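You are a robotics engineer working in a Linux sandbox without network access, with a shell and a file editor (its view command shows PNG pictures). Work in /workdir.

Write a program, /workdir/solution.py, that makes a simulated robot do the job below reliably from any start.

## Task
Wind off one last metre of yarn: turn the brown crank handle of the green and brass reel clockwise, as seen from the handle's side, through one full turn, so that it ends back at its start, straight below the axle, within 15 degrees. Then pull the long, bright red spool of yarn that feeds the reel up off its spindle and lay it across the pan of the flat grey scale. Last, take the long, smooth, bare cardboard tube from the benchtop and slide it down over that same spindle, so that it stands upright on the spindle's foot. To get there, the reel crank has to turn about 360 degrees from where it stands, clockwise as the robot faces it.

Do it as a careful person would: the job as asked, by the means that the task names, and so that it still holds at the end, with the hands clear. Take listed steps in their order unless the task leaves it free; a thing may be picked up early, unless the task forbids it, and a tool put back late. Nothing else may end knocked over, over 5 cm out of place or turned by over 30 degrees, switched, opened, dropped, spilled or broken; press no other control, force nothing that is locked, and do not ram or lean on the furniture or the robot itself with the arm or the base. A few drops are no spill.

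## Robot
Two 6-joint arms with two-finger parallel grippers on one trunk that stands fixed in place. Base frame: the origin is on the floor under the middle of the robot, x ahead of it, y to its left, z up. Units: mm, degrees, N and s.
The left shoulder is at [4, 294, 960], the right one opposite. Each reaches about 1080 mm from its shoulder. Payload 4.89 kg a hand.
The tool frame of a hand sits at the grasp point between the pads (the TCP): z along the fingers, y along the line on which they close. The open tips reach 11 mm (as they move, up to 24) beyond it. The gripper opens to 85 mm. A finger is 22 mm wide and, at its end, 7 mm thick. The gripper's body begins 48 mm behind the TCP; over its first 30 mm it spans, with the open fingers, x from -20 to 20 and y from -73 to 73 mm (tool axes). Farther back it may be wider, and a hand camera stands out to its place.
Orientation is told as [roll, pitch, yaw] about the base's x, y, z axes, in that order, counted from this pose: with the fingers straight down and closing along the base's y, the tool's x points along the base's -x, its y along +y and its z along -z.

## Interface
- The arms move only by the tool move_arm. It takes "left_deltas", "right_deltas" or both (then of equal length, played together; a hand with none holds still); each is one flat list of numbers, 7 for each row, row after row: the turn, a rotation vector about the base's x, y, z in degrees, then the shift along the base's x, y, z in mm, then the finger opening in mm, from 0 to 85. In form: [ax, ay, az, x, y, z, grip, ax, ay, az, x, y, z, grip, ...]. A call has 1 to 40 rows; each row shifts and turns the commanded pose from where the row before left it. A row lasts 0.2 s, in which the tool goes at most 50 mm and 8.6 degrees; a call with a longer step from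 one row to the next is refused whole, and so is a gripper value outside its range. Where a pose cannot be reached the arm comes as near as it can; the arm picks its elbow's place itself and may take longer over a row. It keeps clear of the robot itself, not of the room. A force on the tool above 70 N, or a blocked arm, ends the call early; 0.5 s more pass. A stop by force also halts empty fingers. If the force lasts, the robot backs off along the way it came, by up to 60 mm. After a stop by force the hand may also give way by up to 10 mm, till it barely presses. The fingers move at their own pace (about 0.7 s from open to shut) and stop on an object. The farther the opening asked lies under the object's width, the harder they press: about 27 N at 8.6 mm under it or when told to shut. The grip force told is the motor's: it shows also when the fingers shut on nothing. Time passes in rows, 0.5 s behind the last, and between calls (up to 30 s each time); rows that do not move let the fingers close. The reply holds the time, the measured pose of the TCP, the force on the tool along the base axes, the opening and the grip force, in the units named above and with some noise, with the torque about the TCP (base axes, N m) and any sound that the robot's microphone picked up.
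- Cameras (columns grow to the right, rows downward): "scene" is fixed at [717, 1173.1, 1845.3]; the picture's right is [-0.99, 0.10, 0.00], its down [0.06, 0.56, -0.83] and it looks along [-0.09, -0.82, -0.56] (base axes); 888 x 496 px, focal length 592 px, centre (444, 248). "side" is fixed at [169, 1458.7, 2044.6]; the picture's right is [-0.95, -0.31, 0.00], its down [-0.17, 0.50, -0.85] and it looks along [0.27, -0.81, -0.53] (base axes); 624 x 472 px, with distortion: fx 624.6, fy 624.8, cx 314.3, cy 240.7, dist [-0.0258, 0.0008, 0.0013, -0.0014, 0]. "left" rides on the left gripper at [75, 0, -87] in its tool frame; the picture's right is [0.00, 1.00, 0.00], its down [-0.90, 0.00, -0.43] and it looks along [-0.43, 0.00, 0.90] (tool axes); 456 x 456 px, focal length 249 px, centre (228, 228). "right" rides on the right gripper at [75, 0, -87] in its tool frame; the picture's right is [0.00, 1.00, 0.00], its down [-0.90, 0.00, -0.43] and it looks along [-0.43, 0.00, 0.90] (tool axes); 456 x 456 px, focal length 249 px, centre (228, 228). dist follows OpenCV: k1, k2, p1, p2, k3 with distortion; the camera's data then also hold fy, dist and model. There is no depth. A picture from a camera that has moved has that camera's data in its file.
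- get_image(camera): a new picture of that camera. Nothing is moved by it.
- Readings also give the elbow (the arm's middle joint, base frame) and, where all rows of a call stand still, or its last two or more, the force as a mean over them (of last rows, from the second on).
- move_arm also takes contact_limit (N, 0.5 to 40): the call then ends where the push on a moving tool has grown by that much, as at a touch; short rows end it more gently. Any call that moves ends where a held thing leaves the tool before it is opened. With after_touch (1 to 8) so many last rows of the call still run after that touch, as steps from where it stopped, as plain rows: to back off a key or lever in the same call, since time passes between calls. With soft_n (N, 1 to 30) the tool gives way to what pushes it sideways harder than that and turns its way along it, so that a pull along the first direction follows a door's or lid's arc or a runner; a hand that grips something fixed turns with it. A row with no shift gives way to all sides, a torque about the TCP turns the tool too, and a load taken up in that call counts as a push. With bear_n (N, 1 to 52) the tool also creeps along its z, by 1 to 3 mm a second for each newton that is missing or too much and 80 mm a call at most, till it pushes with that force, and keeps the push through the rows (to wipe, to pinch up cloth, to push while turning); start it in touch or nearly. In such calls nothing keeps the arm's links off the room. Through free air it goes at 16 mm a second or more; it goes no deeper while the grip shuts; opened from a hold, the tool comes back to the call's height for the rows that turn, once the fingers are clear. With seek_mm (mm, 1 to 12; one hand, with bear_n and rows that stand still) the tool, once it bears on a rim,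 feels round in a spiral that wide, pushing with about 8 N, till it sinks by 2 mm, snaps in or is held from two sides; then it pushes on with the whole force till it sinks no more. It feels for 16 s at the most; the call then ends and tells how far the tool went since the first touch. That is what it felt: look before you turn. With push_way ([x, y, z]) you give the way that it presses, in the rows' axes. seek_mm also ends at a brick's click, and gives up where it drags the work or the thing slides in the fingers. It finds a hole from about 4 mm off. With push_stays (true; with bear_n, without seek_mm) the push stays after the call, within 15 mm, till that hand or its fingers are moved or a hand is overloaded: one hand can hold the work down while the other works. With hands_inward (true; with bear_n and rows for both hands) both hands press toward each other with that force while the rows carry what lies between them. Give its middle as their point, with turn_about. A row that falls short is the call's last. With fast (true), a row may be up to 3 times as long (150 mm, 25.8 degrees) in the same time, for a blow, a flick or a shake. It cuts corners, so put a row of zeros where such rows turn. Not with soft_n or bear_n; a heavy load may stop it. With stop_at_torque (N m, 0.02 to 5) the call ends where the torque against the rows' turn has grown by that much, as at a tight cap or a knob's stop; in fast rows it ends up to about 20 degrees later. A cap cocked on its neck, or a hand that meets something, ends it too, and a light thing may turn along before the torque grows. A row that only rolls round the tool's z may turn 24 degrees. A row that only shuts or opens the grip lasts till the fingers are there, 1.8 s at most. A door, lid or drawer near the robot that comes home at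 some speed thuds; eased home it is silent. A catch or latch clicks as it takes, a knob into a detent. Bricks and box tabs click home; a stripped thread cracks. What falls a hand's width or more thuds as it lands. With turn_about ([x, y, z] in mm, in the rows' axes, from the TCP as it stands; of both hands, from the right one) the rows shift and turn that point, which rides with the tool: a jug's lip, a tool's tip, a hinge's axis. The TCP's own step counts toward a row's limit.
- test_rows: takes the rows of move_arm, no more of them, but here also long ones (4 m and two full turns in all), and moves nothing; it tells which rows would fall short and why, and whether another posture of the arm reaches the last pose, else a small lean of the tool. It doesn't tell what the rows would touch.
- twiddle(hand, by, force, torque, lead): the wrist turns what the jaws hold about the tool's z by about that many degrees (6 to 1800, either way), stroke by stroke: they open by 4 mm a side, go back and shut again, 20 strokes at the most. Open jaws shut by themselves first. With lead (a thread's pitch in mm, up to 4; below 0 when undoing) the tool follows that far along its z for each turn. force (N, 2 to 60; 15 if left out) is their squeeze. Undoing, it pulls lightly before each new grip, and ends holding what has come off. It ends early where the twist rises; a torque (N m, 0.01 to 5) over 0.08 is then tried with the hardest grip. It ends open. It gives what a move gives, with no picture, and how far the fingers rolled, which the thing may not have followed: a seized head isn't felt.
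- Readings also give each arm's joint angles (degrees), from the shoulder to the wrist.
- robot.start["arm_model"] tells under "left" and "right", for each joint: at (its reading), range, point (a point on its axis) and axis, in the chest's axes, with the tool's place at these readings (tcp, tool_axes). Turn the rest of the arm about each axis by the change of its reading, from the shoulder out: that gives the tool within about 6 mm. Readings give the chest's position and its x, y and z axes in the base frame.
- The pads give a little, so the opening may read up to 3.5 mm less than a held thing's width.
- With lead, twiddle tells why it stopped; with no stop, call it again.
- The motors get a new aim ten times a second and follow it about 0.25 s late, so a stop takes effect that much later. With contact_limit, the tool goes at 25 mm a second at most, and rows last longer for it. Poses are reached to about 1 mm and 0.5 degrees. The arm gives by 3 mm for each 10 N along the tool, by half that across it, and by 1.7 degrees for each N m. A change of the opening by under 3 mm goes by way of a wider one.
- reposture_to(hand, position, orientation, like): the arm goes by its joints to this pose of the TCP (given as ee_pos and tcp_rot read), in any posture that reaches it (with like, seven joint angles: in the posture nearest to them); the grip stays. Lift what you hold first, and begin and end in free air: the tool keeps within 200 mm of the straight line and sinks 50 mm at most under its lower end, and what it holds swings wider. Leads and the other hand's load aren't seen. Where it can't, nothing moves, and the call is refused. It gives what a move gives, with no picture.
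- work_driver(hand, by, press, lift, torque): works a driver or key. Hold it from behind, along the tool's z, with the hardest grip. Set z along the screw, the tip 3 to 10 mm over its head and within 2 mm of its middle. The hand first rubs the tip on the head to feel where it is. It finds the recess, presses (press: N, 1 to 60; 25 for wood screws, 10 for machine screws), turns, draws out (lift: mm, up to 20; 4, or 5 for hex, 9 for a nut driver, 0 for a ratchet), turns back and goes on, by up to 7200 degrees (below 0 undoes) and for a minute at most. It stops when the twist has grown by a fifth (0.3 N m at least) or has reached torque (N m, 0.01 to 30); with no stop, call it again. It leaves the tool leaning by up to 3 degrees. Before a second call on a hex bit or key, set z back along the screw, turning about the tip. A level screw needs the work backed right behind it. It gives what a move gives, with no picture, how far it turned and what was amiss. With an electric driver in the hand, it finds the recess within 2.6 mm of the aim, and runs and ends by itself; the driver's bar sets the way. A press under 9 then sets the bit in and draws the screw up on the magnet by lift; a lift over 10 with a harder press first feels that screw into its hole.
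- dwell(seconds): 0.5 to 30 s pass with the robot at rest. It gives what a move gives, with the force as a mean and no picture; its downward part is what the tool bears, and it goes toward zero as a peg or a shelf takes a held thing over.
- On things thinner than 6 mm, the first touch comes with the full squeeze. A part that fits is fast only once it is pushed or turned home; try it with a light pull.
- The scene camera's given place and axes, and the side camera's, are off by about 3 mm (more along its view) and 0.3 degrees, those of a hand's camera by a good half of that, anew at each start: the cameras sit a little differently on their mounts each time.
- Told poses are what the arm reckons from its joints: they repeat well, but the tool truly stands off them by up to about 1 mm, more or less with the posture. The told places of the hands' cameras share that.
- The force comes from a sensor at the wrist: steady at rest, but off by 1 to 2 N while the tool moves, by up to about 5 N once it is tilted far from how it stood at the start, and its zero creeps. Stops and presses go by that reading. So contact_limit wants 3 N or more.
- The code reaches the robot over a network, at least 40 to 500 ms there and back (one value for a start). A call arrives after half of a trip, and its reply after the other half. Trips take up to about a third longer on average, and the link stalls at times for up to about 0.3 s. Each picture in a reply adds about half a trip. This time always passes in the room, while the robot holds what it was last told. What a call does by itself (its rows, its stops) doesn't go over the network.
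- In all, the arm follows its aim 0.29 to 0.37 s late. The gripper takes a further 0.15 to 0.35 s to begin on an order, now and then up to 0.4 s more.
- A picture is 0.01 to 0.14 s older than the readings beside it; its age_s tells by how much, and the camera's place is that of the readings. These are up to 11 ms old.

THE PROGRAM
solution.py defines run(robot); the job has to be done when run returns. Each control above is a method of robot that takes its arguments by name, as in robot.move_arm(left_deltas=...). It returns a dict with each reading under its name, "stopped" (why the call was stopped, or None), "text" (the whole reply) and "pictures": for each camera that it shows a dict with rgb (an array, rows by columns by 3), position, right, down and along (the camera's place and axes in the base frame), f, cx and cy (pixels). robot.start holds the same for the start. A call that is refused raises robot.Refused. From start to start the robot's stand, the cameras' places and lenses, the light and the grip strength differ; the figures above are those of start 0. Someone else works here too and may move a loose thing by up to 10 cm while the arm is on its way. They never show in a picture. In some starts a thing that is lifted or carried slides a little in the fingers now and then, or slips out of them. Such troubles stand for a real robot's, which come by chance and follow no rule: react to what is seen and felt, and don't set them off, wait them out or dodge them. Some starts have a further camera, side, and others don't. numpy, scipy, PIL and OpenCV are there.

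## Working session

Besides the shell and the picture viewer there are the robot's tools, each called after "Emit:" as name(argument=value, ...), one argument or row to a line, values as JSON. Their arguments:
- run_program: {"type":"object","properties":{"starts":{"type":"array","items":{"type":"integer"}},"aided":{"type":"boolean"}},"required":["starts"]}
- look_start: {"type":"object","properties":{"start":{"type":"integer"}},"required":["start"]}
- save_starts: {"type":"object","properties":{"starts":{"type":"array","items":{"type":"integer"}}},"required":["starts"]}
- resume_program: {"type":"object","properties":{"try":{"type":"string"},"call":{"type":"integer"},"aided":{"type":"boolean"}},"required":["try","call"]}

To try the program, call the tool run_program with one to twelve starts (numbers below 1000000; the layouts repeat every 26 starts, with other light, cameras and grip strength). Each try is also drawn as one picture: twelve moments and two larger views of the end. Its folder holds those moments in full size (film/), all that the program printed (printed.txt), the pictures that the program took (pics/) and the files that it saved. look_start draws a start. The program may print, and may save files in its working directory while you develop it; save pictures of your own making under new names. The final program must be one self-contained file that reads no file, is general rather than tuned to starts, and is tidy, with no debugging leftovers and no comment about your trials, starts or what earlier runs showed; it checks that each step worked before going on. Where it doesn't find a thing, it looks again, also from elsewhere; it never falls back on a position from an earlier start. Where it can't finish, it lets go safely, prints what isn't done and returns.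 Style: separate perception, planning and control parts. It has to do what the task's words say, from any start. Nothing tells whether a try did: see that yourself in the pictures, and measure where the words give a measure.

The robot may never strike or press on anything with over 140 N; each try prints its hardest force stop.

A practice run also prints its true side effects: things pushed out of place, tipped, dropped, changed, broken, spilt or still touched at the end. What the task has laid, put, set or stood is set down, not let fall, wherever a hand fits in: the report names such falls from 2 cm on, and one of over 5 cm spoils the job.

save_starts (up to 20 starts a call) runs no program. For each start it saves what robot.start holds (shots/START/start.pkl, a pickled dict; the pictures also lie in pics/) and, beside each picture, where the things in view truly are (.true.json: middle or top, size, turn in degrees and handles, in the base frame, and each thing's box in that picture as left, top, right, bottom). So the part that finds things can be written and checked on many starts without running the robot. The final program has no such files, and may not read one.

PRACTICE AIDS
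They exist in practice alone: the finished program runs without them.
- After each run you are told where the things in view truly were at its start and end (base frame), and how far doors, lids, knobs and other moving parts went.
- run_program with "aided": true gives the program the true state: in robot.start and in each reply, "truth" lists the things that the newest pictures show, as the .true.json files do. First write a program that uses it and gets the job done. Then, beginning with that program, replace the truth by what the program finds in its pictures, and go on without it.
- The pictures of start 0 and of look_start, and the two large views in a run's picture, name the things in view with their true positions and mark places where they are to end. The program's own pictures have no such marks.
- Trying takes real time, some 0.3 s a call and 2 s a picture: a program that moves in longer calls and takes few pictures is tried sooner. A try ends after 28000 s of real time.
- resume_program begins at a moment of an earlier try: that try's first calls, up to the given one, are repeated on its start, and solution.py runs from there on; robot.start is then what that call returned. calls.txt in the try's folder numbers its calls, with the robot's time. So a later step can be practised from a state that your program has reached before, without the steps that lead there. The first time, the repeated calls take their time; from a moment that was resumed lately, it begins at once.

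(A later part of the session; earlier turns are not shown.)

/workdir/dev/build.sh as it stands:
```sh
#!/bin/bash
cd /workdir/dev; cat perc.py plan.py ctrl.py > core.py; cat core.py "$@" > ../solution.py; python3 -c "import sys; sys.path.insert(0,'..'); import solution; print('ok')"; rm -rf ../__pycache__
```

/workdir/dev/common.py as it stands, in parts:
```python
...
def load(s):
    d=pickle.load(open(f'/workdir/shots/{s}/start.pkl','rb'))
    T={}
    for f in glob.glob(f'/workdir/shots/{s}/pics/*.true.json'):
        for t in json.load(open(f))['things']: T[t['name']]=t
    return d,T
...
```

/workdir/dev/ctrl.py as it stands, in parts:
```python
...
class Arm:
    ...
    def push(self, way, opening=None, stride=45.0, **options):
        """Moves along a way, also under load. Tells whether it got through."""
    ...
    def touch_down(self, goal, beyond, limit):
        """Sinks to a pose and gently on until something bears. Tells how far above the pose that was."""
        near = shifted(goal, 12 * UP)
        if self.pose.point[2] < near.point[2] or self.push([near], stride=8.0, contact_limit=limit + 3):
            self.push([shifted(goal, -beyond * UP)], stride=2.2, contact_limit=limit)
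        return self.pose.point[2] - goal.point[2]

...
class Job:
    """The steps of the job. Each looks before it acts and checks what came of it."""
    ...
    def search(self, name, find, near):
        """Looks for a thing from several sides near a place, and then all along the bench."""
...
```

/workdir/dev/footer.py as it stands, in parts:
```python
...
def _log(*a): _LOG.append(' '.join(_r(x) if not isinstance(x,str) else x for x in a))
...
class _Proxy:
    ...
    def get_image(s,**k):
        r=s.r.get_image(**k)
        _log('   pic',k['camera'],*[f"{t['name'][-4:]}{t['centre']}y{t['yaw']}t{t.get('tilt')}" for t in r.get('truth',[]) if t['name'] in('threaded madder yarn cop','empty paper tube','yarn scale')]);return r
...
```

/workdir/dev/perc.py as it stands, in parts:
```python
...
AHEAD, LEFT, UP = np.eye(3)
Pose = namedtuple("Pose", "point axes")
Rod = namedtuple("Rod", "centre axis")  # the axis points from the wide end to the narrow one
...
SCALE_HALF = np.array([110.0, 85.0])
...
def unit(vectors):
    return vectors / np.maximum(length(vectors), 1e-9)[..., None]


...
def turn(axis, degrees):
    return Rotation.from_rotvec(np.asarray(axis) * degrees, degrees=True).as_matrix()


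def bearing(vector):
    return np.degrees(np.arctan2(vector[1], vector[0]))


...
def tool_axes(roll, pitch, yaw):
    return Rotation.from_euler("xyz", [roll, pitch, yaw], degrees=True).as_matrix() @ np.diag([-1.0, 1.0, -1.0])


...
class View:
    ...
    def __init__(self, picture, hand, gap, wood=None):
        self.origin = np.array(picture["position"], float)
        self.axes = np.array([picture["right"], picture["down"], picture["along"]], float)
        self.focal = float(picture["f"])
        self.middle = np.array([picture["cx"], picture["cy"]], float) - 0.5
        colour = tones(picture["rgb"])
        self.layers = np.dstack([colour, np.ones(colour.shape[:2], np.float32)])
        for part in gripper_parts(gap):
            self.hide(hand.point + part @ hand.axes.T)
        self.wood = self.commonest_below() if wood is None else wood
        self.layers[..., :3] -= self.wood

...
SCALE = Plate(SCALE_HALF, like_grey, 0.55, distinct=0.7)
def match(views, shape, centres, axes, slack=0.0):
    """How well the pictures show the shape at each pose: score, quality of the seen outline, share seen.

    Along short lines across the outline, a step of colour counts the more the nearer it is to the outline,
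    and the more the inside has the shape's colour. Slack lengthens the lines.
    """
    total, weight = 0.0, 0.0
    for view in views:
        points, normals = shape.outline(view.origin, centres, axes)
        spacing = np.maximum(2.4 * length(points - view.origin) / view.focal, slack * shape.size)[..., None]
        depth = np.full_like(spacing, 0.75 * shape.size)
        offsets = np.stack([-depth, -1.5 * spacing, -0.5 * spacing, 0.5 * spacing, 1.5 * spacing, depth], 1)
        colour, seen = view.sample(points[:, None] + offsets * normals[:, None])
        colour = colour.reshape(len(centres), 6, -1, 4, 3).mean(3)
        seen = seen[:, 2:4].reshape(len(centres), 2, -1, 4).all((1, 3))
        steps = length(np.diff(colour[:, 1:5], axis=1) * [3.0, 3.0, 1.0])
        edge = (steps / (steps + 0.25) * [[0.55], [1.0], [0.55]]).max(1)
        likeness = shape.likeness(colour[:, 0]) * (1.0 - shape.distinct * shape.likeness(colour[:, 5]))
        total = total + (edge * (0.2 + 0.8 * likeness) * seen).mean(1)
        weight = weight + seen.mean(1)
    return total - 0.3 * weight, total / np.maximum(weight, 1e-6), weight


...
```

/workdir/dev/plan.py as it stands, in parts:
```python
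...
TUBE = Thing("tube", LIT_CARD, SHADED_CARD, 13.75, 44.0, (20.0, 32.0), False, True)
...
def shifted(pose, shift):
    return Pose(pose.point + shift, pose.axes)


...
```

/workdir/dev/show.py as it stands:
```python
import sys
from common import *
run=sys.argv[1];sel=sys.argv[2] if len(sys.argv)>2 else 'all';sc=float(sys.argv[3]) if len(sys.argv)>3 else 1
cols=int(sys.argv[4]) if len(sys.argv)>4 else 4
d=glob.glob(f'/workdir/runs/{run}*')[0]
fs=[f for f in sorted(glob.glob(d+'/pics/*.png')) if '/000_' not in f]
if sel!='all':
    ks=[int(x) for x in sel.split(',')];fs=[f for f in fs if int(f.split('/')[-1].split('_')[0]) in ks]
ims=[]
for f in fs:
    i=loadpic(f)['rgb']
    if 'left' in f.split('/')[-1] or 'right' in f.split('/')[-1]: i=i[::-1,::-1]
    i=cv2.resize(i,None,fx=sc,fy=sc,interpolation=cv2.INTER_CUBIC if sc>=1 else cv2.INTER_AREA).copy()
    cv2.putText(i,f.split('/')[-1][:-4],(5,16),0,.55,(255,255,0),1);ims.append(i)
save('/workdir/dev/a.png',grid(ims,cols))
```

```bash
cd /workdir/dev; cat > inject.py <<'E'


# ---- practice-only fault injection
_ARMED=[]
_real_move=[None]
def _move(**k):
    if _ARMED and 'left_deltas' in k:
        rows=np.reshape(k['left_deltas'],(-1,7))
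        if np.abs(rows[:,:6]).sum()>8:
            _ARMED[0][1]-=1
            if _ARMED[0][1]<0:
                frac,_=_ARMED.pop(0);n=max(1,int(round(frac*len(rows))))
                mv=_real_move[0];mv(**{**k,'left_deltas':rows[:n].ravel().tolist()})
                mv(left_deltas=[0,0,0,0,0,0,62]*5)
                r=dict(mv(left_deltas=[0,0,0,0,0,0,float(rows[0,6])]));r['stopped']='injected drop'
                _log('*** DROP',np.array(r['left_ee_pos']));return r
    return _real_move[0](**k)
def drop(frac,skip=0): return lambda job: _ARMED.append([frac,skip])
def _truth(job,name):
    job.left.robot.r.get_image(camera='scene')
    r=job.left.robot.r.get_image(camera='left')
    for c in('left','scene','right'):
        for t in job.left.robot.r.get_image(camera=c).get('truth',[]):
            if name in t['name']: return t
def _excursion(job,f):
    a=job.left;home,op=a.pose,a.opening
    f(a);a.push([Pose(np.r_[a.aim.point[:2],1150.],a.aim.axes),home],op)
def move_tube(dx,dy,dyaw=0):
    def go(job):
        t=_truth(job,'tube');c=np.array(t['centre'],float);yaw=(t['yaw']+180)%180-180
        def f(a):
            p=Pose(c+[0,0,12.],tool_axes(0,0,yaw));q=Pose(p.point+[dx,dy,0],tool_axes(0,0,yaw+dyaw))
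            a.push([Pose(np.r_[a.aim.point[:2],max(1100.,a.aim.point[2])],a.aim.axes),shifted(p,200*UP),shifted(p,40*UP)],44.);a.push([p],stride=8);a.push([p],0.)
            a.push([shifted(p,60*UP),shifted(q,60*UP)],stride=20);a.touch_down(q,3,4);a.push([a.aim],34.);a.push([shifted(a.aim,80*UP)],stride=15)
        _excursion(job,f);_log('*** TUBE MOVED',str(_truth(job,'tube')['centre']))
    return go
def push_scale(dx,dy,side=0.):
    def go(job):
        t=_truth(job,'pan');c=np.array(t['top'],float)-[18,0,0];d=unit(np.array([dx,dy,0.]))
        reach=(SCALE_HALF/np.maximum(np.abs(d[:2]),1e-3)).min()
        def f(a):
            p=Pose(c-d*(reach+25)+side*np.cross(UP,d)+[0,0,12.],tool_axes(0,0,(bearing(d)+90)%180-90))
            a.push([Pose(np.r_[a.aim.point[:2],max(1200.,a.aim.point[2])],a.aim.axes),shifted(p,200*UP),shifted(p,40*UP)],30.);a.push([p],stride=8,contact_limit=8)
            a.push([shifted(a.aim,d*(14+np.hypot(dx,dy)))],stride=6);a.push([shifted(a.aim,-10*d),shifted(a.aim,-10*d+80*UP)])
        _excursion(job,f);_log('*** SCALE MOVED',str(_truth(job,'pan')))
    return go
def slide(along=0,swing=0,sink=0):
    def go(job):
        h=job.left.hold;n=np.cross(h.axis,LEFT);R=turn(LEFT,swing)
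        job.left.hold=Rod(R@(h.centre+along*h.axis+sink*n),R@h.axis);_log('*** SLIDE')
    return go
def stale_pan(dx,dy):
    def go(job): job.pan=job.pan._replace(centre=job.pan.centre+[dx,dy,0]);_log('*** STALE PAN')
    return go
_COUNT={};_HOOKS=[]
def _hook(name):
    f=getattr(Job,name)
    def g(self,*a,**k):
        n=_COUNT[name]=_COUNT.get(name,0)+1
        for when,m,i,act in _HOOKS:
            if(when,m,i)==('pre',name,n): act(self)
        r=f(self,*a,**k)
        for when,m,i,act in _HOOKS:
            if(when,m,i)==('post',name,n): act(self)
        return r
    g.__code__=g.__code__.replace(co_name=name+'_');setattr(Job,name,g)
_run2=_run
def _run(robot):
    x=robot.start['pictures']['scene']['position']
    n=min(KEYS,key=lambda n:abs(KEYS[n]-x[0]))
    _HOOKS.extend(SCEN.get(n,[]));_log('scenario',n)
    for m in{h[1] for h in _HOOKS}: _hook(m)
    if not any(h[1] in('crank','see_handle','turn_crank') for h in _HOOKS): Job.turn_crank=lambda self:None
    _real_move[0]=robot.move_arm;robot.move_arm=_move
    _run2(robot)
E
python3 - <<'E'
import pickle
K={n:float(pickle.load(open(f'/workdir/shots/{n}/start.pkl','rb'))['pictures']['scene']['position'][0]) for n in range(40)}
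open('keys.py','w').write('KEYS='+repr(K)+'\n')
E
cat > scen.py <<'E'
SCEN={
 0:[('post','see_on_spindle',1,drop(.8,2)),('pre','pick_up',1,drop(.5,6))],
 1:[('pre','lay_spool',1,drop(.5))],
 2:[('post','measure_hold',2,drop(.5,0)),('pre','slide_tube_on',1,drop(.6))],
 3:[('pre','weigh_spool',1,push_scale(0,90)),('pre','hover_to_grasp',1,move_tube(-70,65,25))],
}
E
./build.sh footer.py keys.py inject.py scen.py
```

```text
ok
```

Emit:
run_program(
  starts=[0,1,2,3],
  aided=true,
)

```text
start 0: the program ran to its end; ended at 156 s after 108 calls; force stops 0; side effects: none; picture: runs/013_start0/film.png
truly, at the start (base frame, mm): reel crank middle [827.0, -370.0, 1079.0], turned to 0.0 degrees (shut 0.0, open 360.0); threaded madder yarn cop middle [850.0, -40.0, 1018.0], turned -90.0 degrees; yarn scale pan top [808.0, 351.0, 868.0], turned -86.0 degrees; empty paper tube middle [650.0, -90.0, 864.0], turned 90.0 degrees; wrap reel middle [850.0, -255.0, 1045.0], turned -90.0 degrees
truly, at the end (base frame, mm): reel crank middle [827.0, -370.0, 1079.0], turned to 0.0 degrees (shut 0.0, open 360.0); threaded madder yarn cop middle [810.0, 350.0, 893.0], turned -129.0 degrees; yarn scale pan top [808.0, 351.0, 868.0], turned -86.0 degrees; empty paper tube middle [850.0, -40.0, 1018.0], turned -33.0 degrees; wrap reel middle [850.0, -255.0, 1045.0], turned -90.0 degrees
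truly, parts that move: reel crank turns from 0 (shut) to 360 (open) degrees: 0 at the start, 0 to 0 on the way, 0 at the end; stapler arm turns from 0 (shut) to 9 (open) degrees: -0 at the start, -0 to -0 on the way, -0 at the end; lint roller drum turns from 0 (shut) to 360 (open) degrees: -0 at the start, -0 to -0 on the way, -0 at the end; yarn scale tare button slides from 0 (shut) to 2 (open) mm: -0 at the start, -0 to -0 on the way, -0 at the end; left bench drawer slides from 0 (shut) to 330 (open) mm: 0 at the start, 0 to 0 on the way, 0 at the end

start 1: the program ran to its end; ended at 151 s after 107 calls; force stops 0; side effects: lint roller was pushed out of place; picture: runs/013_start1/film.png
truly, at the start (base frame, mm): reel crank middle [677.0, -270.0, 1079.0], turned to 0.0 degrees (shut 0.0, open 360.0); threaded madder yarn cop middle [700.0, 60.0, 1018.0], turned -90.0 degrees; yarn scale pan top [658.0, 451.0, 868.0], turned -86.0 degrees; empty paper tube middle [500.0, 10.0, 864.0], turned 90.0 degrees; wrap reel middle [700.0, -155.0, 1045.0], turned -90.0 degrees
truly, at the end (base frame, mm): reel crank middle [677.0, -270.0, 1079.0], turned to 0.0 degrees (shut 0.0, open 360.0); threaded madder yarn cop middle [660.0, 451.0, 893.0], turned 49.0 degrees; yarn scale pan top [658.0, 451.0, 868.0], turned -86.0 degrees; empty paper tube middle [700.0, 59.0, 1018.0], turned -38.0 degrees; wrap reel middle [700.0, -155.0, 1045.0], turned -90.0 degrees; metre pointer middle [571.0, -345.0, 1013.0], turned to 0.0 degrees (shut 0.0, open 360.0); gorse yarn cop middle [788.0, -430.0, 1502.0], turned -90.0 degrees
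truly, parts that move: reel crank turns from 0 (shut) to 360 (open) degrees: 0 at the start, 0 to 0 on the way, 0 at the end; metre pointer turns from 0 (shut) to 360 (open) degrees: 0 at the start, 0 to 0 on the way, 0 at the end; stapler arm turns from 0 (shut) to 9 (open) degrees: -0 at the start, -0 to -0 on the way, -0 at the end; lint roller drum turns from 0 (shut) to 360 (open) degrees: -0 at the start, -0 to 28.3 on the way, 28.3 at the end; yarn scale tare button slides from 0 (shut) to 2 (open) mm: -0 at the start, -0 to -0 on the way, -0 at the end

start 2: the program ran to its end; ended at 65 s after 54 calls; force stops 0; side effects: stock cop madder was dropped, not set down; picture: runs/013_start2/film.png
truly, at the start (base frame, mm): reel crank middle [727.0, -270.0, 1079.0], turned to 0.0 degrees (shut 0.0, open 360.0); threaded madder yarn cop middle [750.0, 60.0, 1018.0], turned -90.0 degrees; yarn scale pan top [708.0, 451.0, 868.0], turned -86.0 degrees; empty paper tube middle [550.0, 10.0, 864.0], turned 90.0 degrees; wrap reel middle [750.0, -155.0, 1045.0], turned -90.0 degrees
truly, at the end (base frame, mm): reel crank middle [727.0, -270.0, 1079.0], turned to 0.0 degrees (shut 0.0, open 360.0); threaded madder yarn cop middle [520.0, -38.0, 875.0], turned -179.0 degrees; yarn scale pan top [708.0, 451.0, 868.0], turned -86.0 degrees; empty paper tube middle [570.0, 10.0, 864.0], turned 179.0 degrees; wrap reel middle [750.0, -155.0, 1045.0], turned -90.0 degrees; metre pointer middle [622.0, -345.0, 1013.0], turned to 0.0 degrees (shut 0.0, open 360.0)
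truly, parts that move: reel crank turns from 0 (shut) to 360 (open) degrees: 0 at the start, 0 to 0 on the way, 0 at the end; metre pointer turns from 0 (shut) to 360 (open) degrees: 0 at the start, 0 to 0 on the way, 0 at the end; stapler arm turns from 0 (shut) to 9 (open) degrees: -0 at the start, -0 to -0 on the way, -0 at the end; lint roller drum turns from 0 (shut) to 360 (open) degrees: -0 at the start, -0 to -0 on the way, -0 at the end; yarn scale tare button slides from 0 (shut) to 2 (open) mm: -0 at the start, -0 to -0 on the way, -0 at the end; left bench drawer slides from 0 (shut) to 330 (open) mm: 0 at the start, 0 to 0 on the way, 0 at the end
Stopped, because the spool can't be seen in the hand. Not done: lay the spool across the scale's pan; stand the tube on the spindle; see that the spool still lies on the pan.

start 3: the program ran to its end; ended at 161 s after 106 calls; force stops 0; side effects: scale was pushed out of place; picture: runs/013_start3/film.png
truly, at the start (base frame, mm): reel crank middle [777.0, -320.0, 1079.0], turned to 0.0 degrees (shut 0.0, open 360.0); threaded madder yarn cop middle [800.0, 10.0, 1018.0], turned -90.0 degrees; yarn scale pan top [758.0, 401.0, 868.0], turned -86.0 degrees; empty paper tube middle [600.0, -40.0, 864.0], turned 90.0 degrees; wrap reel middle [800.0, -205.0, 1045.0], turned -90.0 degrees
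truly, at the end (base frame, mm): reel crank middle [777.0, -320.0, 1079.0], turned to 0.0 degrees (shut 0.0, open 360.0); threaded madder yarn cop middle [759.0, 486.0, 893.0], turned -134.0 degrees; yarn scale pan top [762.0, 489.0, 868.0], turned -90.0 degrees; empty paper tube middle [530.0, 24.0, 873.0], turned 115.0 degrees; wrap reel middle [800.0, -205.0, 1045.0], turned -90.0 degrees; metre pointer middle [671.0, -395.0, 1013.0], turned to 0.0 degrees (shut 0.0, open 360.0)
truly, parts that move: reel crank turns from 0 (shut) to 360 (open) degrees: 0 at the start, 0 to 0 on the way, 0 at the end; lint roller drum turns from 0 (shut) to 360 (open) degrees: -0 at the start, -0 to -0 on the way, -0 at the end; yarn scale tare button slides from 0 (shut) to 2 (open) mm: -0 at the start, -0 to -0 on the way, -0 at the end; stapler arm turns from 0 (shut) to 9 (open) degrees: -0 at the start, -0 to -0 on the way, -0 at the end; metre pointer turns from 0 (shut) to 360 (open) degrees: 0 at the start, 0 to 0 on the way, 0 at the end; left bench drawer slides from 0 (shut) to 330 (open) mm: 0 at the start, 0 to 0 on the way, 0 at the end
Stopped, because the tube could not be gripped. Not done: stand the tube on the spindle; see that the spool still lies on the pan.
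```

```bash
cd /workdir; for s in 2; do echo == $s; sed -n '/pull_spool/,$p' runs/013_start$s/out.txt | cut -c1-200 | tail -n +8; done; echo == 3;  sed -n '/TUBE MOVED/,$p' runs/013_start3/out.txt | cut -c1-170 | head -50
```

```text
== 2
   pic left  cop[751.0, 60.0, 1169.0]y-89.0t1 tube[550.0, 10.0, 864.0]y90.0t90
   fit find_held Rod[752.4, 59.6, 1168.7][-0.008, 0.01, 1.0] 0.73/1.40
28 l pull_spool<weigh_spool 1 P[748, 61, 1160][0, -60, -31] d [-0.9, 0.2, -0.2] F [-0.7, 0.6, -2.5] gap 33.6 
31 l glide<travel<hover_over_pan 1 P[639, 455, 1069][0, 0, -39] d [-1.5, 0.3, 0.0] F [-0.3, -0.4, -1.6] gap 33.6 
33 l glide<travel<hover_over_pan 1 P[699, 455, 959][0, 30, -39] d [1.0, 0.0, 0.7] F [0.2, -0.7, -1.2] gap 33.6 
   pic right  cop[706.0, 450.0, 955.0]y-129.0t90 tube[550.0, 10.0, 864.0]y90.0t90 cale[690.0, 450.0, 859.0]y-86.0t0
   pic left  cop[706.0, 450.0, 955.0]y-129.0t90 tube[550.0, 10.0, 864.0]y90.0t90 cale[690.0, 450.0, 859.0]y-86.0t0
   fit find_held Rod[708.3, 449.3, 954.6][0.776, -0.631, -0.002] 0.75/1.40
   fit find_pan Rod[691.1, 448.2, 869.0][0.997, 0.071, 0.0] 0.67/0.38 0.14/0.50
*** DROP [700.8, 455.0, 930.7]
40 l glide<lay_spool<weigh_spool 1 P[701, 455, 929][0, 31, -39] d [0.2, -0.4, 1.4] F [-0.6, -2.1, 6.1] gap 26.9 injected drop
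41 l touch_down<lay_spool<weigh_spool 1 P[701, 455, 911][0, 31, -39] d [0.3, -0.6, 19.4] F [0.5, -0.9, 1.6] gap 26.9 stopped in row 2 (left hand): the force on the tool changed by as much
42 l glide<lay_spool<weigh_spool 1 P[701, 455, 959][0, 31, -39] d [-0.4, 0.4, -0.2] F [0.2, -0.8, -1.8] gap 26.9 
46 l glide<travel<hover_over_pan 1 P[655, 457, 1069][0, 0, -133] d [0.6, -0.2, 0.3] F [-0.4, 0.1, -1.5] gap 24.9 
48 l glide<travel<hover_over_pan 1 P[715, 457, 959][0, 31, -133] d [0.4, -0.1, 0.3] F [-0.3, -0.6, -2.1] gap 24.9 
   pic right  cop[714.0, 456.0, 919.0]y141.0t90 tube[550.0, 10.0, 864.0]y90.0t90 cale[690.0, 450.0, 859.0]y-86.0t0
   pic left  cop[713.0, 456.0, 919.0]y141.0t90 tube[550.0, 10.0, 864.0]y90.0t90 cale[690.0, 450.0, 859.0]y-86.0t0
   fit find_held None 0.55/1.65
50 r glide<travel<<genexpr> 1 P[457, -145, 1169][0, -48, 34] d [-0.7, 0.3, -0.5] F [0.2, -2.7, -1.1] gap 85.1 
   pic right  cop[713.0, 456.0, 918.0]y141.0t90 tube[550.0, 10.0, 864.0]y90.0t90 cale[690.0, 450.0, 859.0]y-86.0t0
   pic left  cop[713.0, 456.0, 918.0]y141.0t90 tube[550.0, 10.0, 864.0]y90.0t90 cale[690.0, 450.0, 859.0]y-86.0t0
   fit find_held None 0.42/1.55
52 r glide<travel<<genexpr> 1 P[395, -234, 1299][0, -42, 44] d [0.1, 0.1, -0.2] F [-0.4, -2.9, -1.9] gap 85.1 
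   pic right  cop[713.0, 456.0, 918.0]y141.0t90 tube[550.0, 10.0, 864.0]y90.0t90 cale[690.0, 450.0, 859.0]y-86.0t0
   pic left  cop[713.0, 456.0, 918.0]y141.0t90 tube[550.0, 10.0, 864.0]y90.0t90 cale[690.0, 450.0, 859.0]y-86.0t0
   fit find_held None 0.36/1.90
55 r glide<travel<rest 1 P[400, -450, 1320][0, -30, 20] d [0.4, -0.5, 0.5] F [0.4, -1.5, -0.4] gap 85.1 
58 l glide<travel<put_down 1 P[483, -35, 981][0, 31, -91] d [-1.0, -0.2, -0.3] F [0.4, -0.6, -2.1] gap 19.3 
61 l release<draw_back<clear_hands 1 P[483, -35, 981][0, 31, -91] d [-0.6, -0.0, -0.5] F [0.4, -0.8, -0.6] gap 59.9 
62 l glide<draw_back<clear_hands 1 P[483, -35, 1051][0, 31, -91] d [-0.3, 0.2, -0.1] F [0.5, -1.0, -0.5] gap 59.9 
65 l glide<travel<rest 1 P[400, 320, 1300][0, -20, 0] d [-0.3, -0.4, -0.6] F [-0.5, 0.0, -0.4] gap 85.1 
== 3
*** TUBE MOVED [530.0, 24.0, 873.0]
105 l glide<travel<hover_to_grasp 1 P[599, -27, 945][0, 12, -90] d [0.1, 1.6, -1.4] F [0.3, 0.4, 0.8] gap 43.9 
   pic left  cop[759.0, 486.0, 893.0]y-134.0t90 tube[530.0, 24.0, 873.0]y115.0t94
   fit find_lying Rod[525.8, 24.7, 862.4][0.447, -0.895, 0.0] 0.63/0.70 0.62/0.70 0.60/0.55 0.55/0.55
107 l glide<travel<hover_to_grasp 1 P[520, 35, 946][0, 30, -63] d [-0.4, -0.6, 0.2] F [0.9, 0.2, 0.3] gap 43.9 
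   pic left  cop[759.0, 486.0, 893.0]y-134.0t90 tube[530.0, 24.0, 873.0]y115.0t94
   fit find_lying Rod[524.0, 38.9, 862.6][-0.394, 0.919, 0.0] 0.57/0.70 0.56/0.70 0.44/1.00 0.42/1.00
114 l glide<travel<hover_to_grasp 1 P[529, 28, 946][0, 30, 113] d [0.9, 0.3, 0.4] F [-0.1, -0.4, 0.2] gap 43.9 
   pic left  cop[759.0, 486.0, 893.0]y-134.0t90 tube[530.0, 24.0, 873.0]y115.0t94
   fit find_lying Rod[530.2, 22.8, 862.5][0.417, -0.909, 0.0] 0.61/0.70 0.51/0.90 0.56/0.70 0.41/1.00
120 l glide<travel<hover_to_grasp 1 P[525, 34, 946][0, 30, -65] d [-0.3, -0.9, -0.0] F [0.6, -0.1, 0.7] gap 43.9 
   pic left  cop[759.0, 486.0, 893.0]y-134.0t90 tube[530.0, 24.0, 873.0]y115.0t94
   fit find_lying Rod[523.3, 40.1, 862.3][-0.4, 0.917, 0.0] 0.57/0.80 0.55/0.80 0.42/1.00 0.41/0.95
126 l glide<travel<hover_to_grasp 1 P[528, 29, 945][0, 30, 114] d [-0.9, -1.0, 0.2] F [0.0, -0.1, -0.8] gap 43.9 
   pic left  cop[759.0, 486.0, 893.0]y-134.0t90 tube[530.0, 24.0, 873.0]y115.0t94
   fit find_lying Rod[530.1, 23.9, 862.5][0.416, -0.909, 0.0] 0.63/0.70 0.58/0.70 0.47/1.00 0.43/0.90
132 l glide<travel<hover_to_grasp 1 P[525, 35, 946][0, 30, -65] d [0.3, 0.4, -0.2] F [0.6, 0.3, 0.6] gap 43.9 
   pic left  cop[759.0, 486.0, 893.0]y-134.0t90 tube[530.0, 24.0, 873.0]y115.0t94
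   fit find_lying Rod[523.0, 41.7, 861.8][-0.4, 0.916, 0.0] 0.56/0.80 0.57/0.70 0.45/1.00 0.42/0.95
138 l glide<travel<hover_to_grasp 1 P[528, 31, 945][0, 30, 114] d [-0.9, -0.4, 0.9] F [-0.2, -0.4, -0.4] gap 43.9 
   pic left  cop[759.0, 486.0, 893.0]y-134.0t90 tube[530.0, 24.0, 873.0]y115.0t94
   fit find_lying Rod[531.2, 22.0, 861.4][0.413, -0.911, 0.0] 0.59/0.80 0.57/0.70 0.46/1.00 0.42/0.90
145 l glide<travel<hover_to_grasp 1 P[526, 33, 945][0, 30, -66] d [0.6, -0.3, -1.3] F [0.9, 0.6, 0.6] gap 43.9 
   pic left  cop[759.0, 486.0, 893.0]y-134.0t90 tube[530.0, 24.0, 873.0]y115.0t94
   fit find_lying Rod[523.7, 40.4, 861.4][-0.401, 0.916, 0.0] 0.57/0.80 0.56/0.80 0.44/0.90 0.39/0.90
151 l glide<travel<hover_to_grasp 1 P[528, 29, 945][0, 30, 114] d [0.7, 1.4, 1.0] F [-0.1, -0.4, -0.3] gap 43.9 
   pic left  cop[759.0, 486.0, 893.0]y-134.0t90 tube[530.0, 24.0, 873.0]y115.0t94
   fit find_lying Rod[531.2, 21.4, 861.2][0.413, -0.911, 0.0] 0.57/0.75 0.56/0.70 0.48/1.00 0.42/0.90
157 l glide<travel<hover_to_grasp 1 P[526, 32, 944][0, 30, -66] d [0.4, 0.6, -1.5] F [0.9, 0.5, 0.6] gap 43.9 
   pic left  cop[759.0, 486.0, 893.0]y-134.0t90 tube[530.0, 24.0, 873.0]y115.0t94
   fit find_lying Rod[523.0, 41.2, 861.0][-0.4, 0.917, 0.0] 0.58/0.80 0.55/0.80 0.42/1.00 0.37/1.00
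161 l glide<travel<rest 1 P[400, 320, 1300][0, -20, 0] d [0.1, 0.4, 0.9] F [0.7, -0.1, 0.2] gap 85.3 
```

View /workdir/runs/013_start2/film.png

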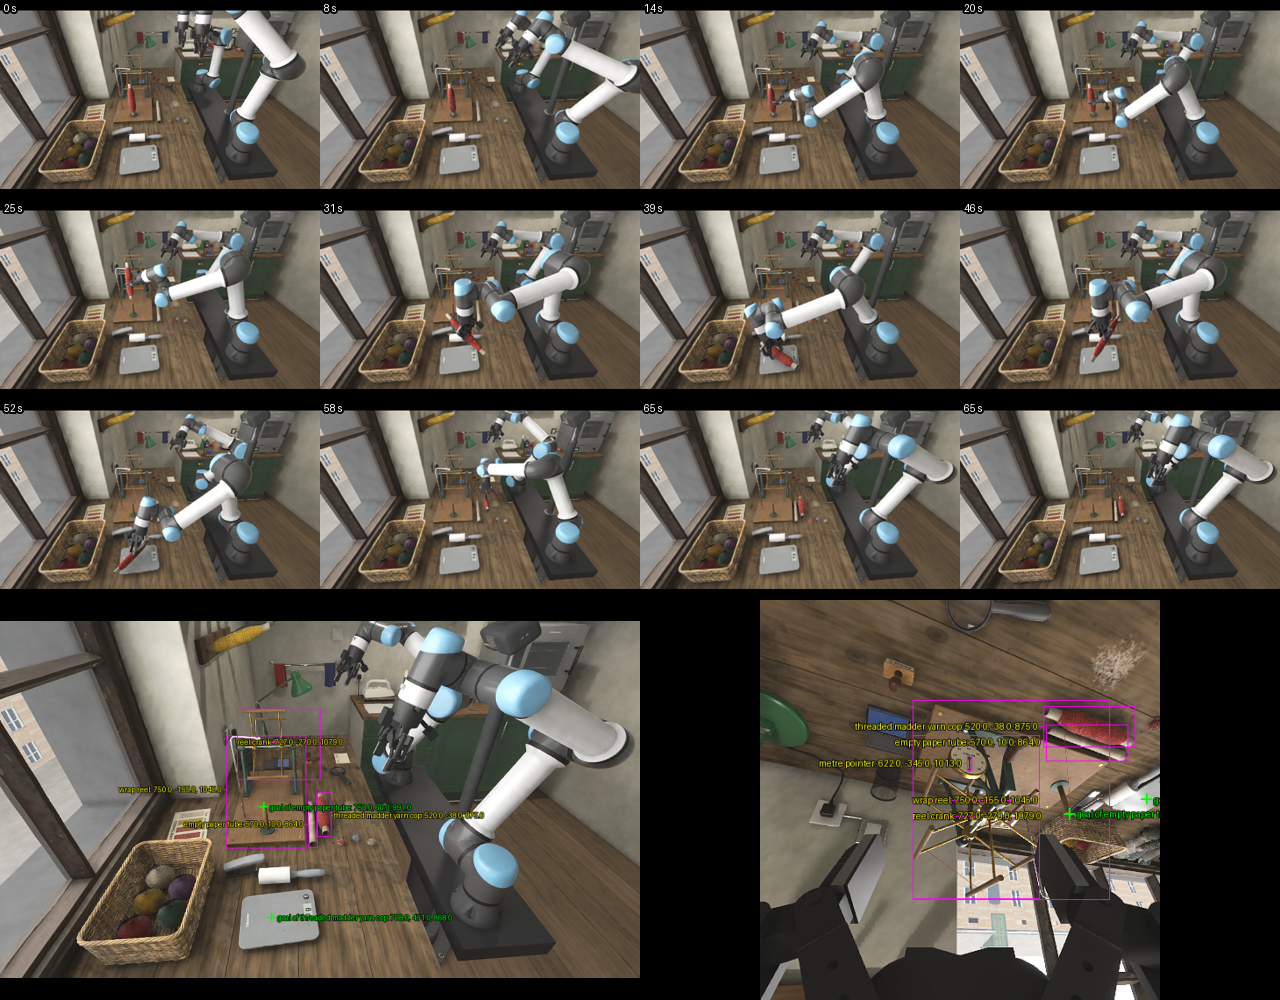

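```bash
cd /workdir; sed -n '/DROP/,/spool_is_on_pan/p' runs/013_start1/out.txt | cut -c1-170 | head -40; cd dev; python3 show.py 013_start1 all 0.62 4; ls ../runs/013_start1/pics/*.png | wc -l
```

```text
*** DROP [640.6, 259.0, 1115.8]
36 l glide<travel<hover_over_pan 1 P[587, 454, 1072][0, 0, -39] d [53.3, -194.8, 44.1] F [-0.4, 0.9, -0.9] gap 0.0 injected drop
38 l release<draw_back<recover 1 P[641, 259, 1116][1, -30, -36] d [0.0, 0.0, 0.0] F [-0.4, 0.6, -1.4] gap 59.8 
40 l glide<draw_back<recover 1 P[641, 259, 1186][1, -30, -36] d [0.4, -0.1, 0.0] F [-1.2, 0.8, -0.7] gap 59.8 
42 r glide<travel<rest 1 P[400, -450, 1320][0, -30, 20] d [0.0, -0.3, 0.3] F [0.3, 0.9, -0.6] gap 85.3 
44 l glide<travel<search 1 P[625, 259, 1133][0, -10, 0] d [0.2, 0.3, 0.3] F [-0.3, -0.5, 0.0] gap 59.8 
   pic left  cop[633.0, 168.0, 876.0]y79.0t90 tube[500.0, 10.0, 864.0]y90.0t90 cale[640.0, 450.0, 859.0]y-86.0t0
   fit find_lying Rod[635.8, 167.0, 871.8][0.982, -0.191, 0.0] 0.78/1.00 0.77/1.00 0.77/1.00 0.60/0.85
47 l glide<travel<hover_to_grasp 1 P[624, 169, 943][0, 30, -11] d [-0.4, -1.0, 0.4] F [0.5, -1.3, 0.2] gap 70.0 
   pic left  cop[633.0, 168.0, 876.0]y79.0t90 tube[500.0, 10.0, 864.0]y90.0t90 cale[640.0, 450.0, 859.0]y-86.0t0
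   fit find_lying Rod[634.0, 167.9, 871.9][0.981, -0.192, 0.0] 0.70/0.80 0.66/0.80 0.50/0.95 0.48/1.00
49 l glide<pick_up<weigh_spool 1 P[622, 170, 918][0, 30, -11] d [0.2, 0.2, 0.1] F [0.7, -1.1, -0.3] gap 70.0 
52 l touch_down<pick_up<weigh_spool 1 P[622, 170, 878][0, 30, -11] d [0.3, 0.4, 12.7] F [0.5, 0.6, 1.0] gap 70.0 stopped in row 6 (left hand): the force on the tool chang
55 l roll_off_board<pick_up<weigh_spool 2 P[629, 205, 892][-1, 30, -12] d [0.7, 0.6, 0.0] F [0.1, -2.5, 0.5] gap 70.0 
56 l glide<pick_up<weigh_spool 1 P[629, 205, 962][-1, 30, -12] d [0.5, 0.4, 0.2] F [0.2, -1.2, -0.1] gap 70.0 
59 l glide<travel<search 1 P[620, 167, 1133][0, -10, 0] d [0.4, -0.2, -0.3] F [0.1, 0.5, -0.9] gap 70.0 
   pic left  cop[639.0, 193.0, 875.0]y78.0t90 tube[500.0, 10.0, 864.0]y90.0t90 cale[640.0, 450.0, 859.0]y-86.0t0
   fit find_lying Rod[641.6, 193.6, 871.5][0.979, -0.202, 0.0] 0.78/1.00 0.76/1.00 0.69/1.00 0.48/1.00
62 l glide<travel<hover_to_grasp 1 P[630, 196, 943][0, 30, -12] d [-0.7, 0.2, 0.1] F [0.4, -0.8, 0.1] gap 70.0 
   pic left  cop[639.0, 193.0, 875.0]y78.0t90 tube[500.0, 10.0, 864.0]y90.0t90 cale[640.0, 450.0, 859.0]y-86.0t0
   fit find_lying Rod[639.4, 193.0, 871.1][0.98, -0.2, 0.0] 0.70/0.80 0.66/0.80 0.51/1.00 0.47/1.00
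64 l glide<pick_up<weigh_spool 1 P[628, 195, 918][0, 30, -12] d [0.3, -0.0, -0.4] F [0.0, -1.9, -0.5] gap 70.0 
66 l touch_down<pick_up<weigh_spool 1 P[628, 195, 877][0, 30, -12] d [-0.4, -0.2, -0.2] F [0.2, -1.4, 0.4] gap 70.0 
68 l touch_down<pick_up<weigh_spool 1 P[628, 195, 850][0, 30, -12] d [-0.0, -0.1, 19.3] F [-0.1, -0.3, 1.3] gap 70.0 stopped in row 7 (left hand): the force on the tool c
69 l pick_up<weigh_spool 1 P[628, 195, 877][0, 30, -12] d [-0.2, 0.0, -0.3] F [0.5, -1.1, -0.6] gap 70.0 
72 l grip<pick_up<weigh_spool 1 P[628, 195, 877][0, 30, -12] d [0.5, 0.5, 1.1] F [0.1, -1.4, 3.2] gap 30.9 
74 l glide<pick_up<weigh_spool 1 P[628, 195, 987][0, 30, -12] d [-0.1, 0.5, -0.3] F [0.2, -1.3, -1.7] gap 30.9 
76 l glide<travel<hover_over_pan 1 P[587, 455, 1069][0, 0, -39] d [0.4, 0.2, 0.4] F [-0.3, -0.2, -1.6] gap 30.9 
78 l glide<travel<hover_over_pan 1 P[647, 455, 959][0, 30, -39] d [-0.1, -0.4, -0.6] F [0.0, -0.6, -0.8] gap 30.9 
81 r glide<travel<<genexpr> 1 P[420, -179, 1251][0, -40, 38] d [-0.8, -0.3, 0.2] F [-0.1, 1.0, -0.7] gap 85.3 
   pic right  cop[655.0, 448.0, 956.0]y50.0t90 tube[500.0, 10.0, 864.0]y90.0t90 cale[640.0, 450.0, 859.0]y-86.0t0
   pic left  cop[656.0, 448.0, 956.0]y50.0t90 tube[500.0, 10.0, 864.0]y90.0t90 cale[640.0, 450.0, 859.0]y-86.0t0
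   fit find_held Rod[654.5, 448.3, 955.6][0.771, -0.636, 0.041] 0.72/1.40
   fit find_pan Rod[641.8, 450.4, 869.4][0.999, 0.042, 0.0] 0.74/0.38 0.14/0.56
84 l glide<travel<hover_over_pan 1 P[652, 458, 958][0, 32, -40] d [-0.3, 0.0, 0.4] F [0.3, -0.8, -0.6] gap 30.9 
85 l glide<lay_spool<lay_spool_ 1 P[652, 458, 928][0, 32, -40] d [0.6, 0.3, -0.3] F [0.2, -0.7, -1.0] gap 30.9 
86 l touch_down<lay_spool<lay_spool_ 1 P[652, 458, 910][0, 32, -40] d [-0.2, 0.4, 0.3] F [-0.4, -1.0, -0.4] gap 30.9 
88 l touch_down<lay_spool<lay_spool_ 1 P[652, 458, 885][0, 32, -40] d [-0.2, -0.1, 13.2] F [-0.2, -1.1, 0.1] gap 30.9 stopped in row 8 (left hand): the force on the tool 
90 l release<draw_back<lay_spool 1 P[652, 458, 898][0, 32, -41] d [0.0, 0.0, 0.0] F [0.0, -1.3, 0.1] gap 59.8 
91 l glide<draw_back<lay_spool 1 P[652, 458, 968][0, 32, -41] d [-0.3, -0.1, 0.0] F [-0.5, -1.5, 0.3] gap 59.8 
26
```

View /workdir/dev/a.png

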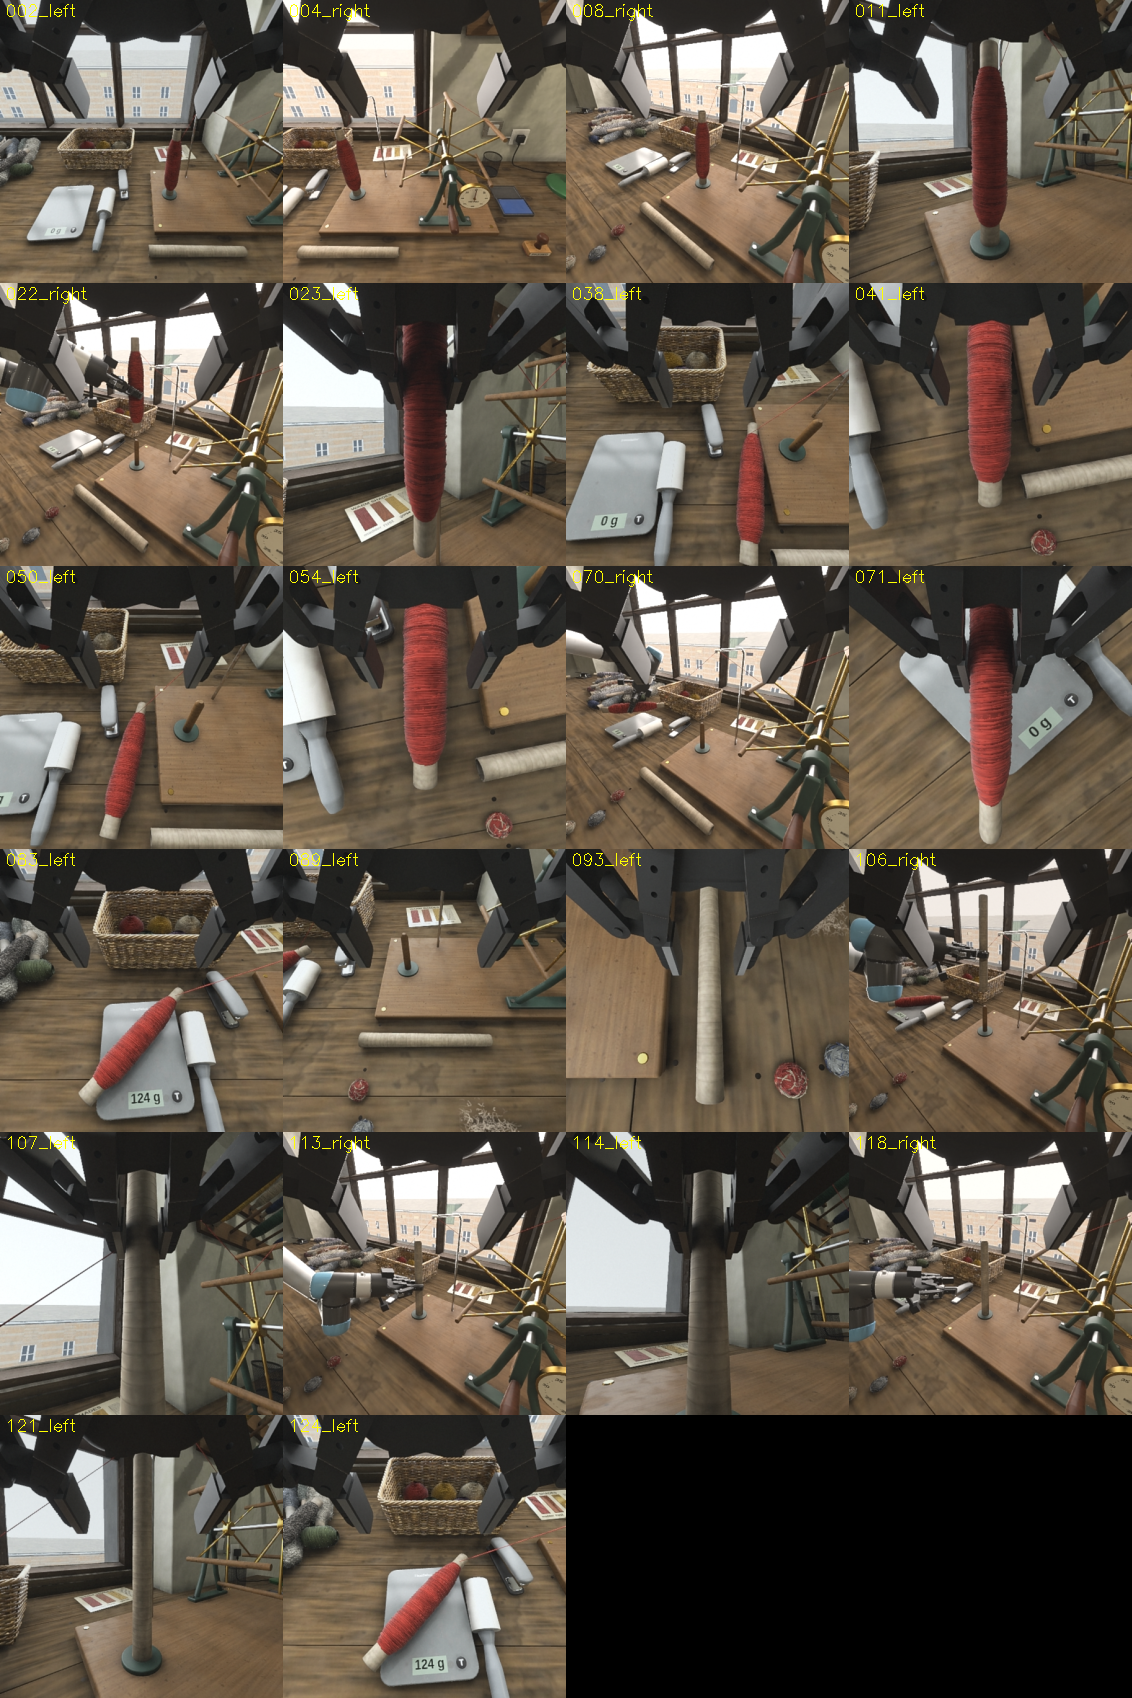

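```bash
cd /workdir; python3 - <<'E'
import glob,re
for f in sorted(glob.glob('runs/01[012]_*/out.txt')):
    o=[]
    for l in open(f):
        m=re.search(r'touch_down<(\w+).* d \[(.*?)\] F.*gap \S+ stopped',l)
        if m: o.append((m[1],round(float(m[2].split(',')[2])-{'lay_spool':13,'pick_up':15,'slide_tube_on':15}[m[1]],1)))
    fm=max(max(abs(float(x)) for x in re.search(r'F \[(.*?)\]',l)[1].split(',')) for l in open(f) if ' crank<turn' in l)
    pl=[re.search(r'F \[(.*?)\]',l)[1] for l in open(f) if ' pull_spool<weigh_spool' in l][1]
    print(f.split('/')[1],o,'crankF',fm,'pull',pl)
E
```

```text
010_start0 [('lay_spool', -2.0), ('pick_up', 2.4), ('slide_tube_on', 3.2)] crankF 3.5 pull 0.8, 6.3, -13.4
011_start101 [('lay_spool', 1.7), ('pick_up', 1.3), ('slide_tube_on', -1.1)] crankF 8.2 pull -6.0, -1.7, -22.4
011_start102 [('lay_spool', 1.0), ('pick_up', 2.4), ('slide_tube_on', -2.7)] crankF 3.0 pull 0.1, -1.1, -17.5
011_start103 [('lay_spool', -2.6), ('pick_up', 2.1), ('slide_tube_on', -0.1)] crankF 7.1 pull -0.7, -4.7, -5.9
011_start104 [('lay_spool', -1.0), ('pick_up', 6.5), ('slide_tube_on', -2.0)] crankF 5.3 pull -0.2, -2.2, -6.8
011_start105 [('lay_spool', -0.6), ('pick_up', 0.8), ('slide_tube_on', -0.4)] crankF 9.4 pull -0.8, 1.5, -9.0
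011_start106 [('lay_spool', 1.1), ('pick_up', 0.6), ('slide_tube_on', 1.0)] crankF 19.7 pull -1.0, 3.0, -25.5
012_start1207 [('lay_spool', -2.0), ('pick_up', 2.6), ('slide_tube_on', -2.0)] crankF 8.0 pull 3.7, 2.7, -10.1
012_start130873 [('lay_spool', -0.4), ('pick_up', 3.9), ('slide_tube_on', 0.4)] crankF 8.1 pull -4.3, -1.8, -13.2
012_start20540 [('lay_spool', 3.3), ('pick_up', 2.3), ('slide_tube_on', -2.7)] crankF 8.2 pull -6.5, -1.2, -17.6
012_start3318 [('lay_spool', -0.2), ('pick_up', 2.5), ('slide_tube_on', 0.9)] crankF 6.2 pull -0.1, -3.1, -16.9
012_start405984 [('lay_spool', -1.2), ('pick_up', 3.3), ('slide_tube_on', -0.9)] crankF 5.3 pull -0.2, 0.2, -11.4
012_start47651 [('lay_spool', -0.6), ('pick_up', 2.0), ('slide_tube_on', -1.6)] crankF 8.4 pull -2.0, -3.8, -6.1
012_start5429 [('lay_spool', -2.5), ('pick_up', 3.0), ('slide_tube_on', -4.1)] crankF 8.2 pull 3.8, 3.0, -29.3
012_start88762 [('lay_spool', -2.5), ('pick_up', 2.2), ('slide_tube_on', -4.3)] crankF 5.2 pull -1.5, -0.2, -5.5
```

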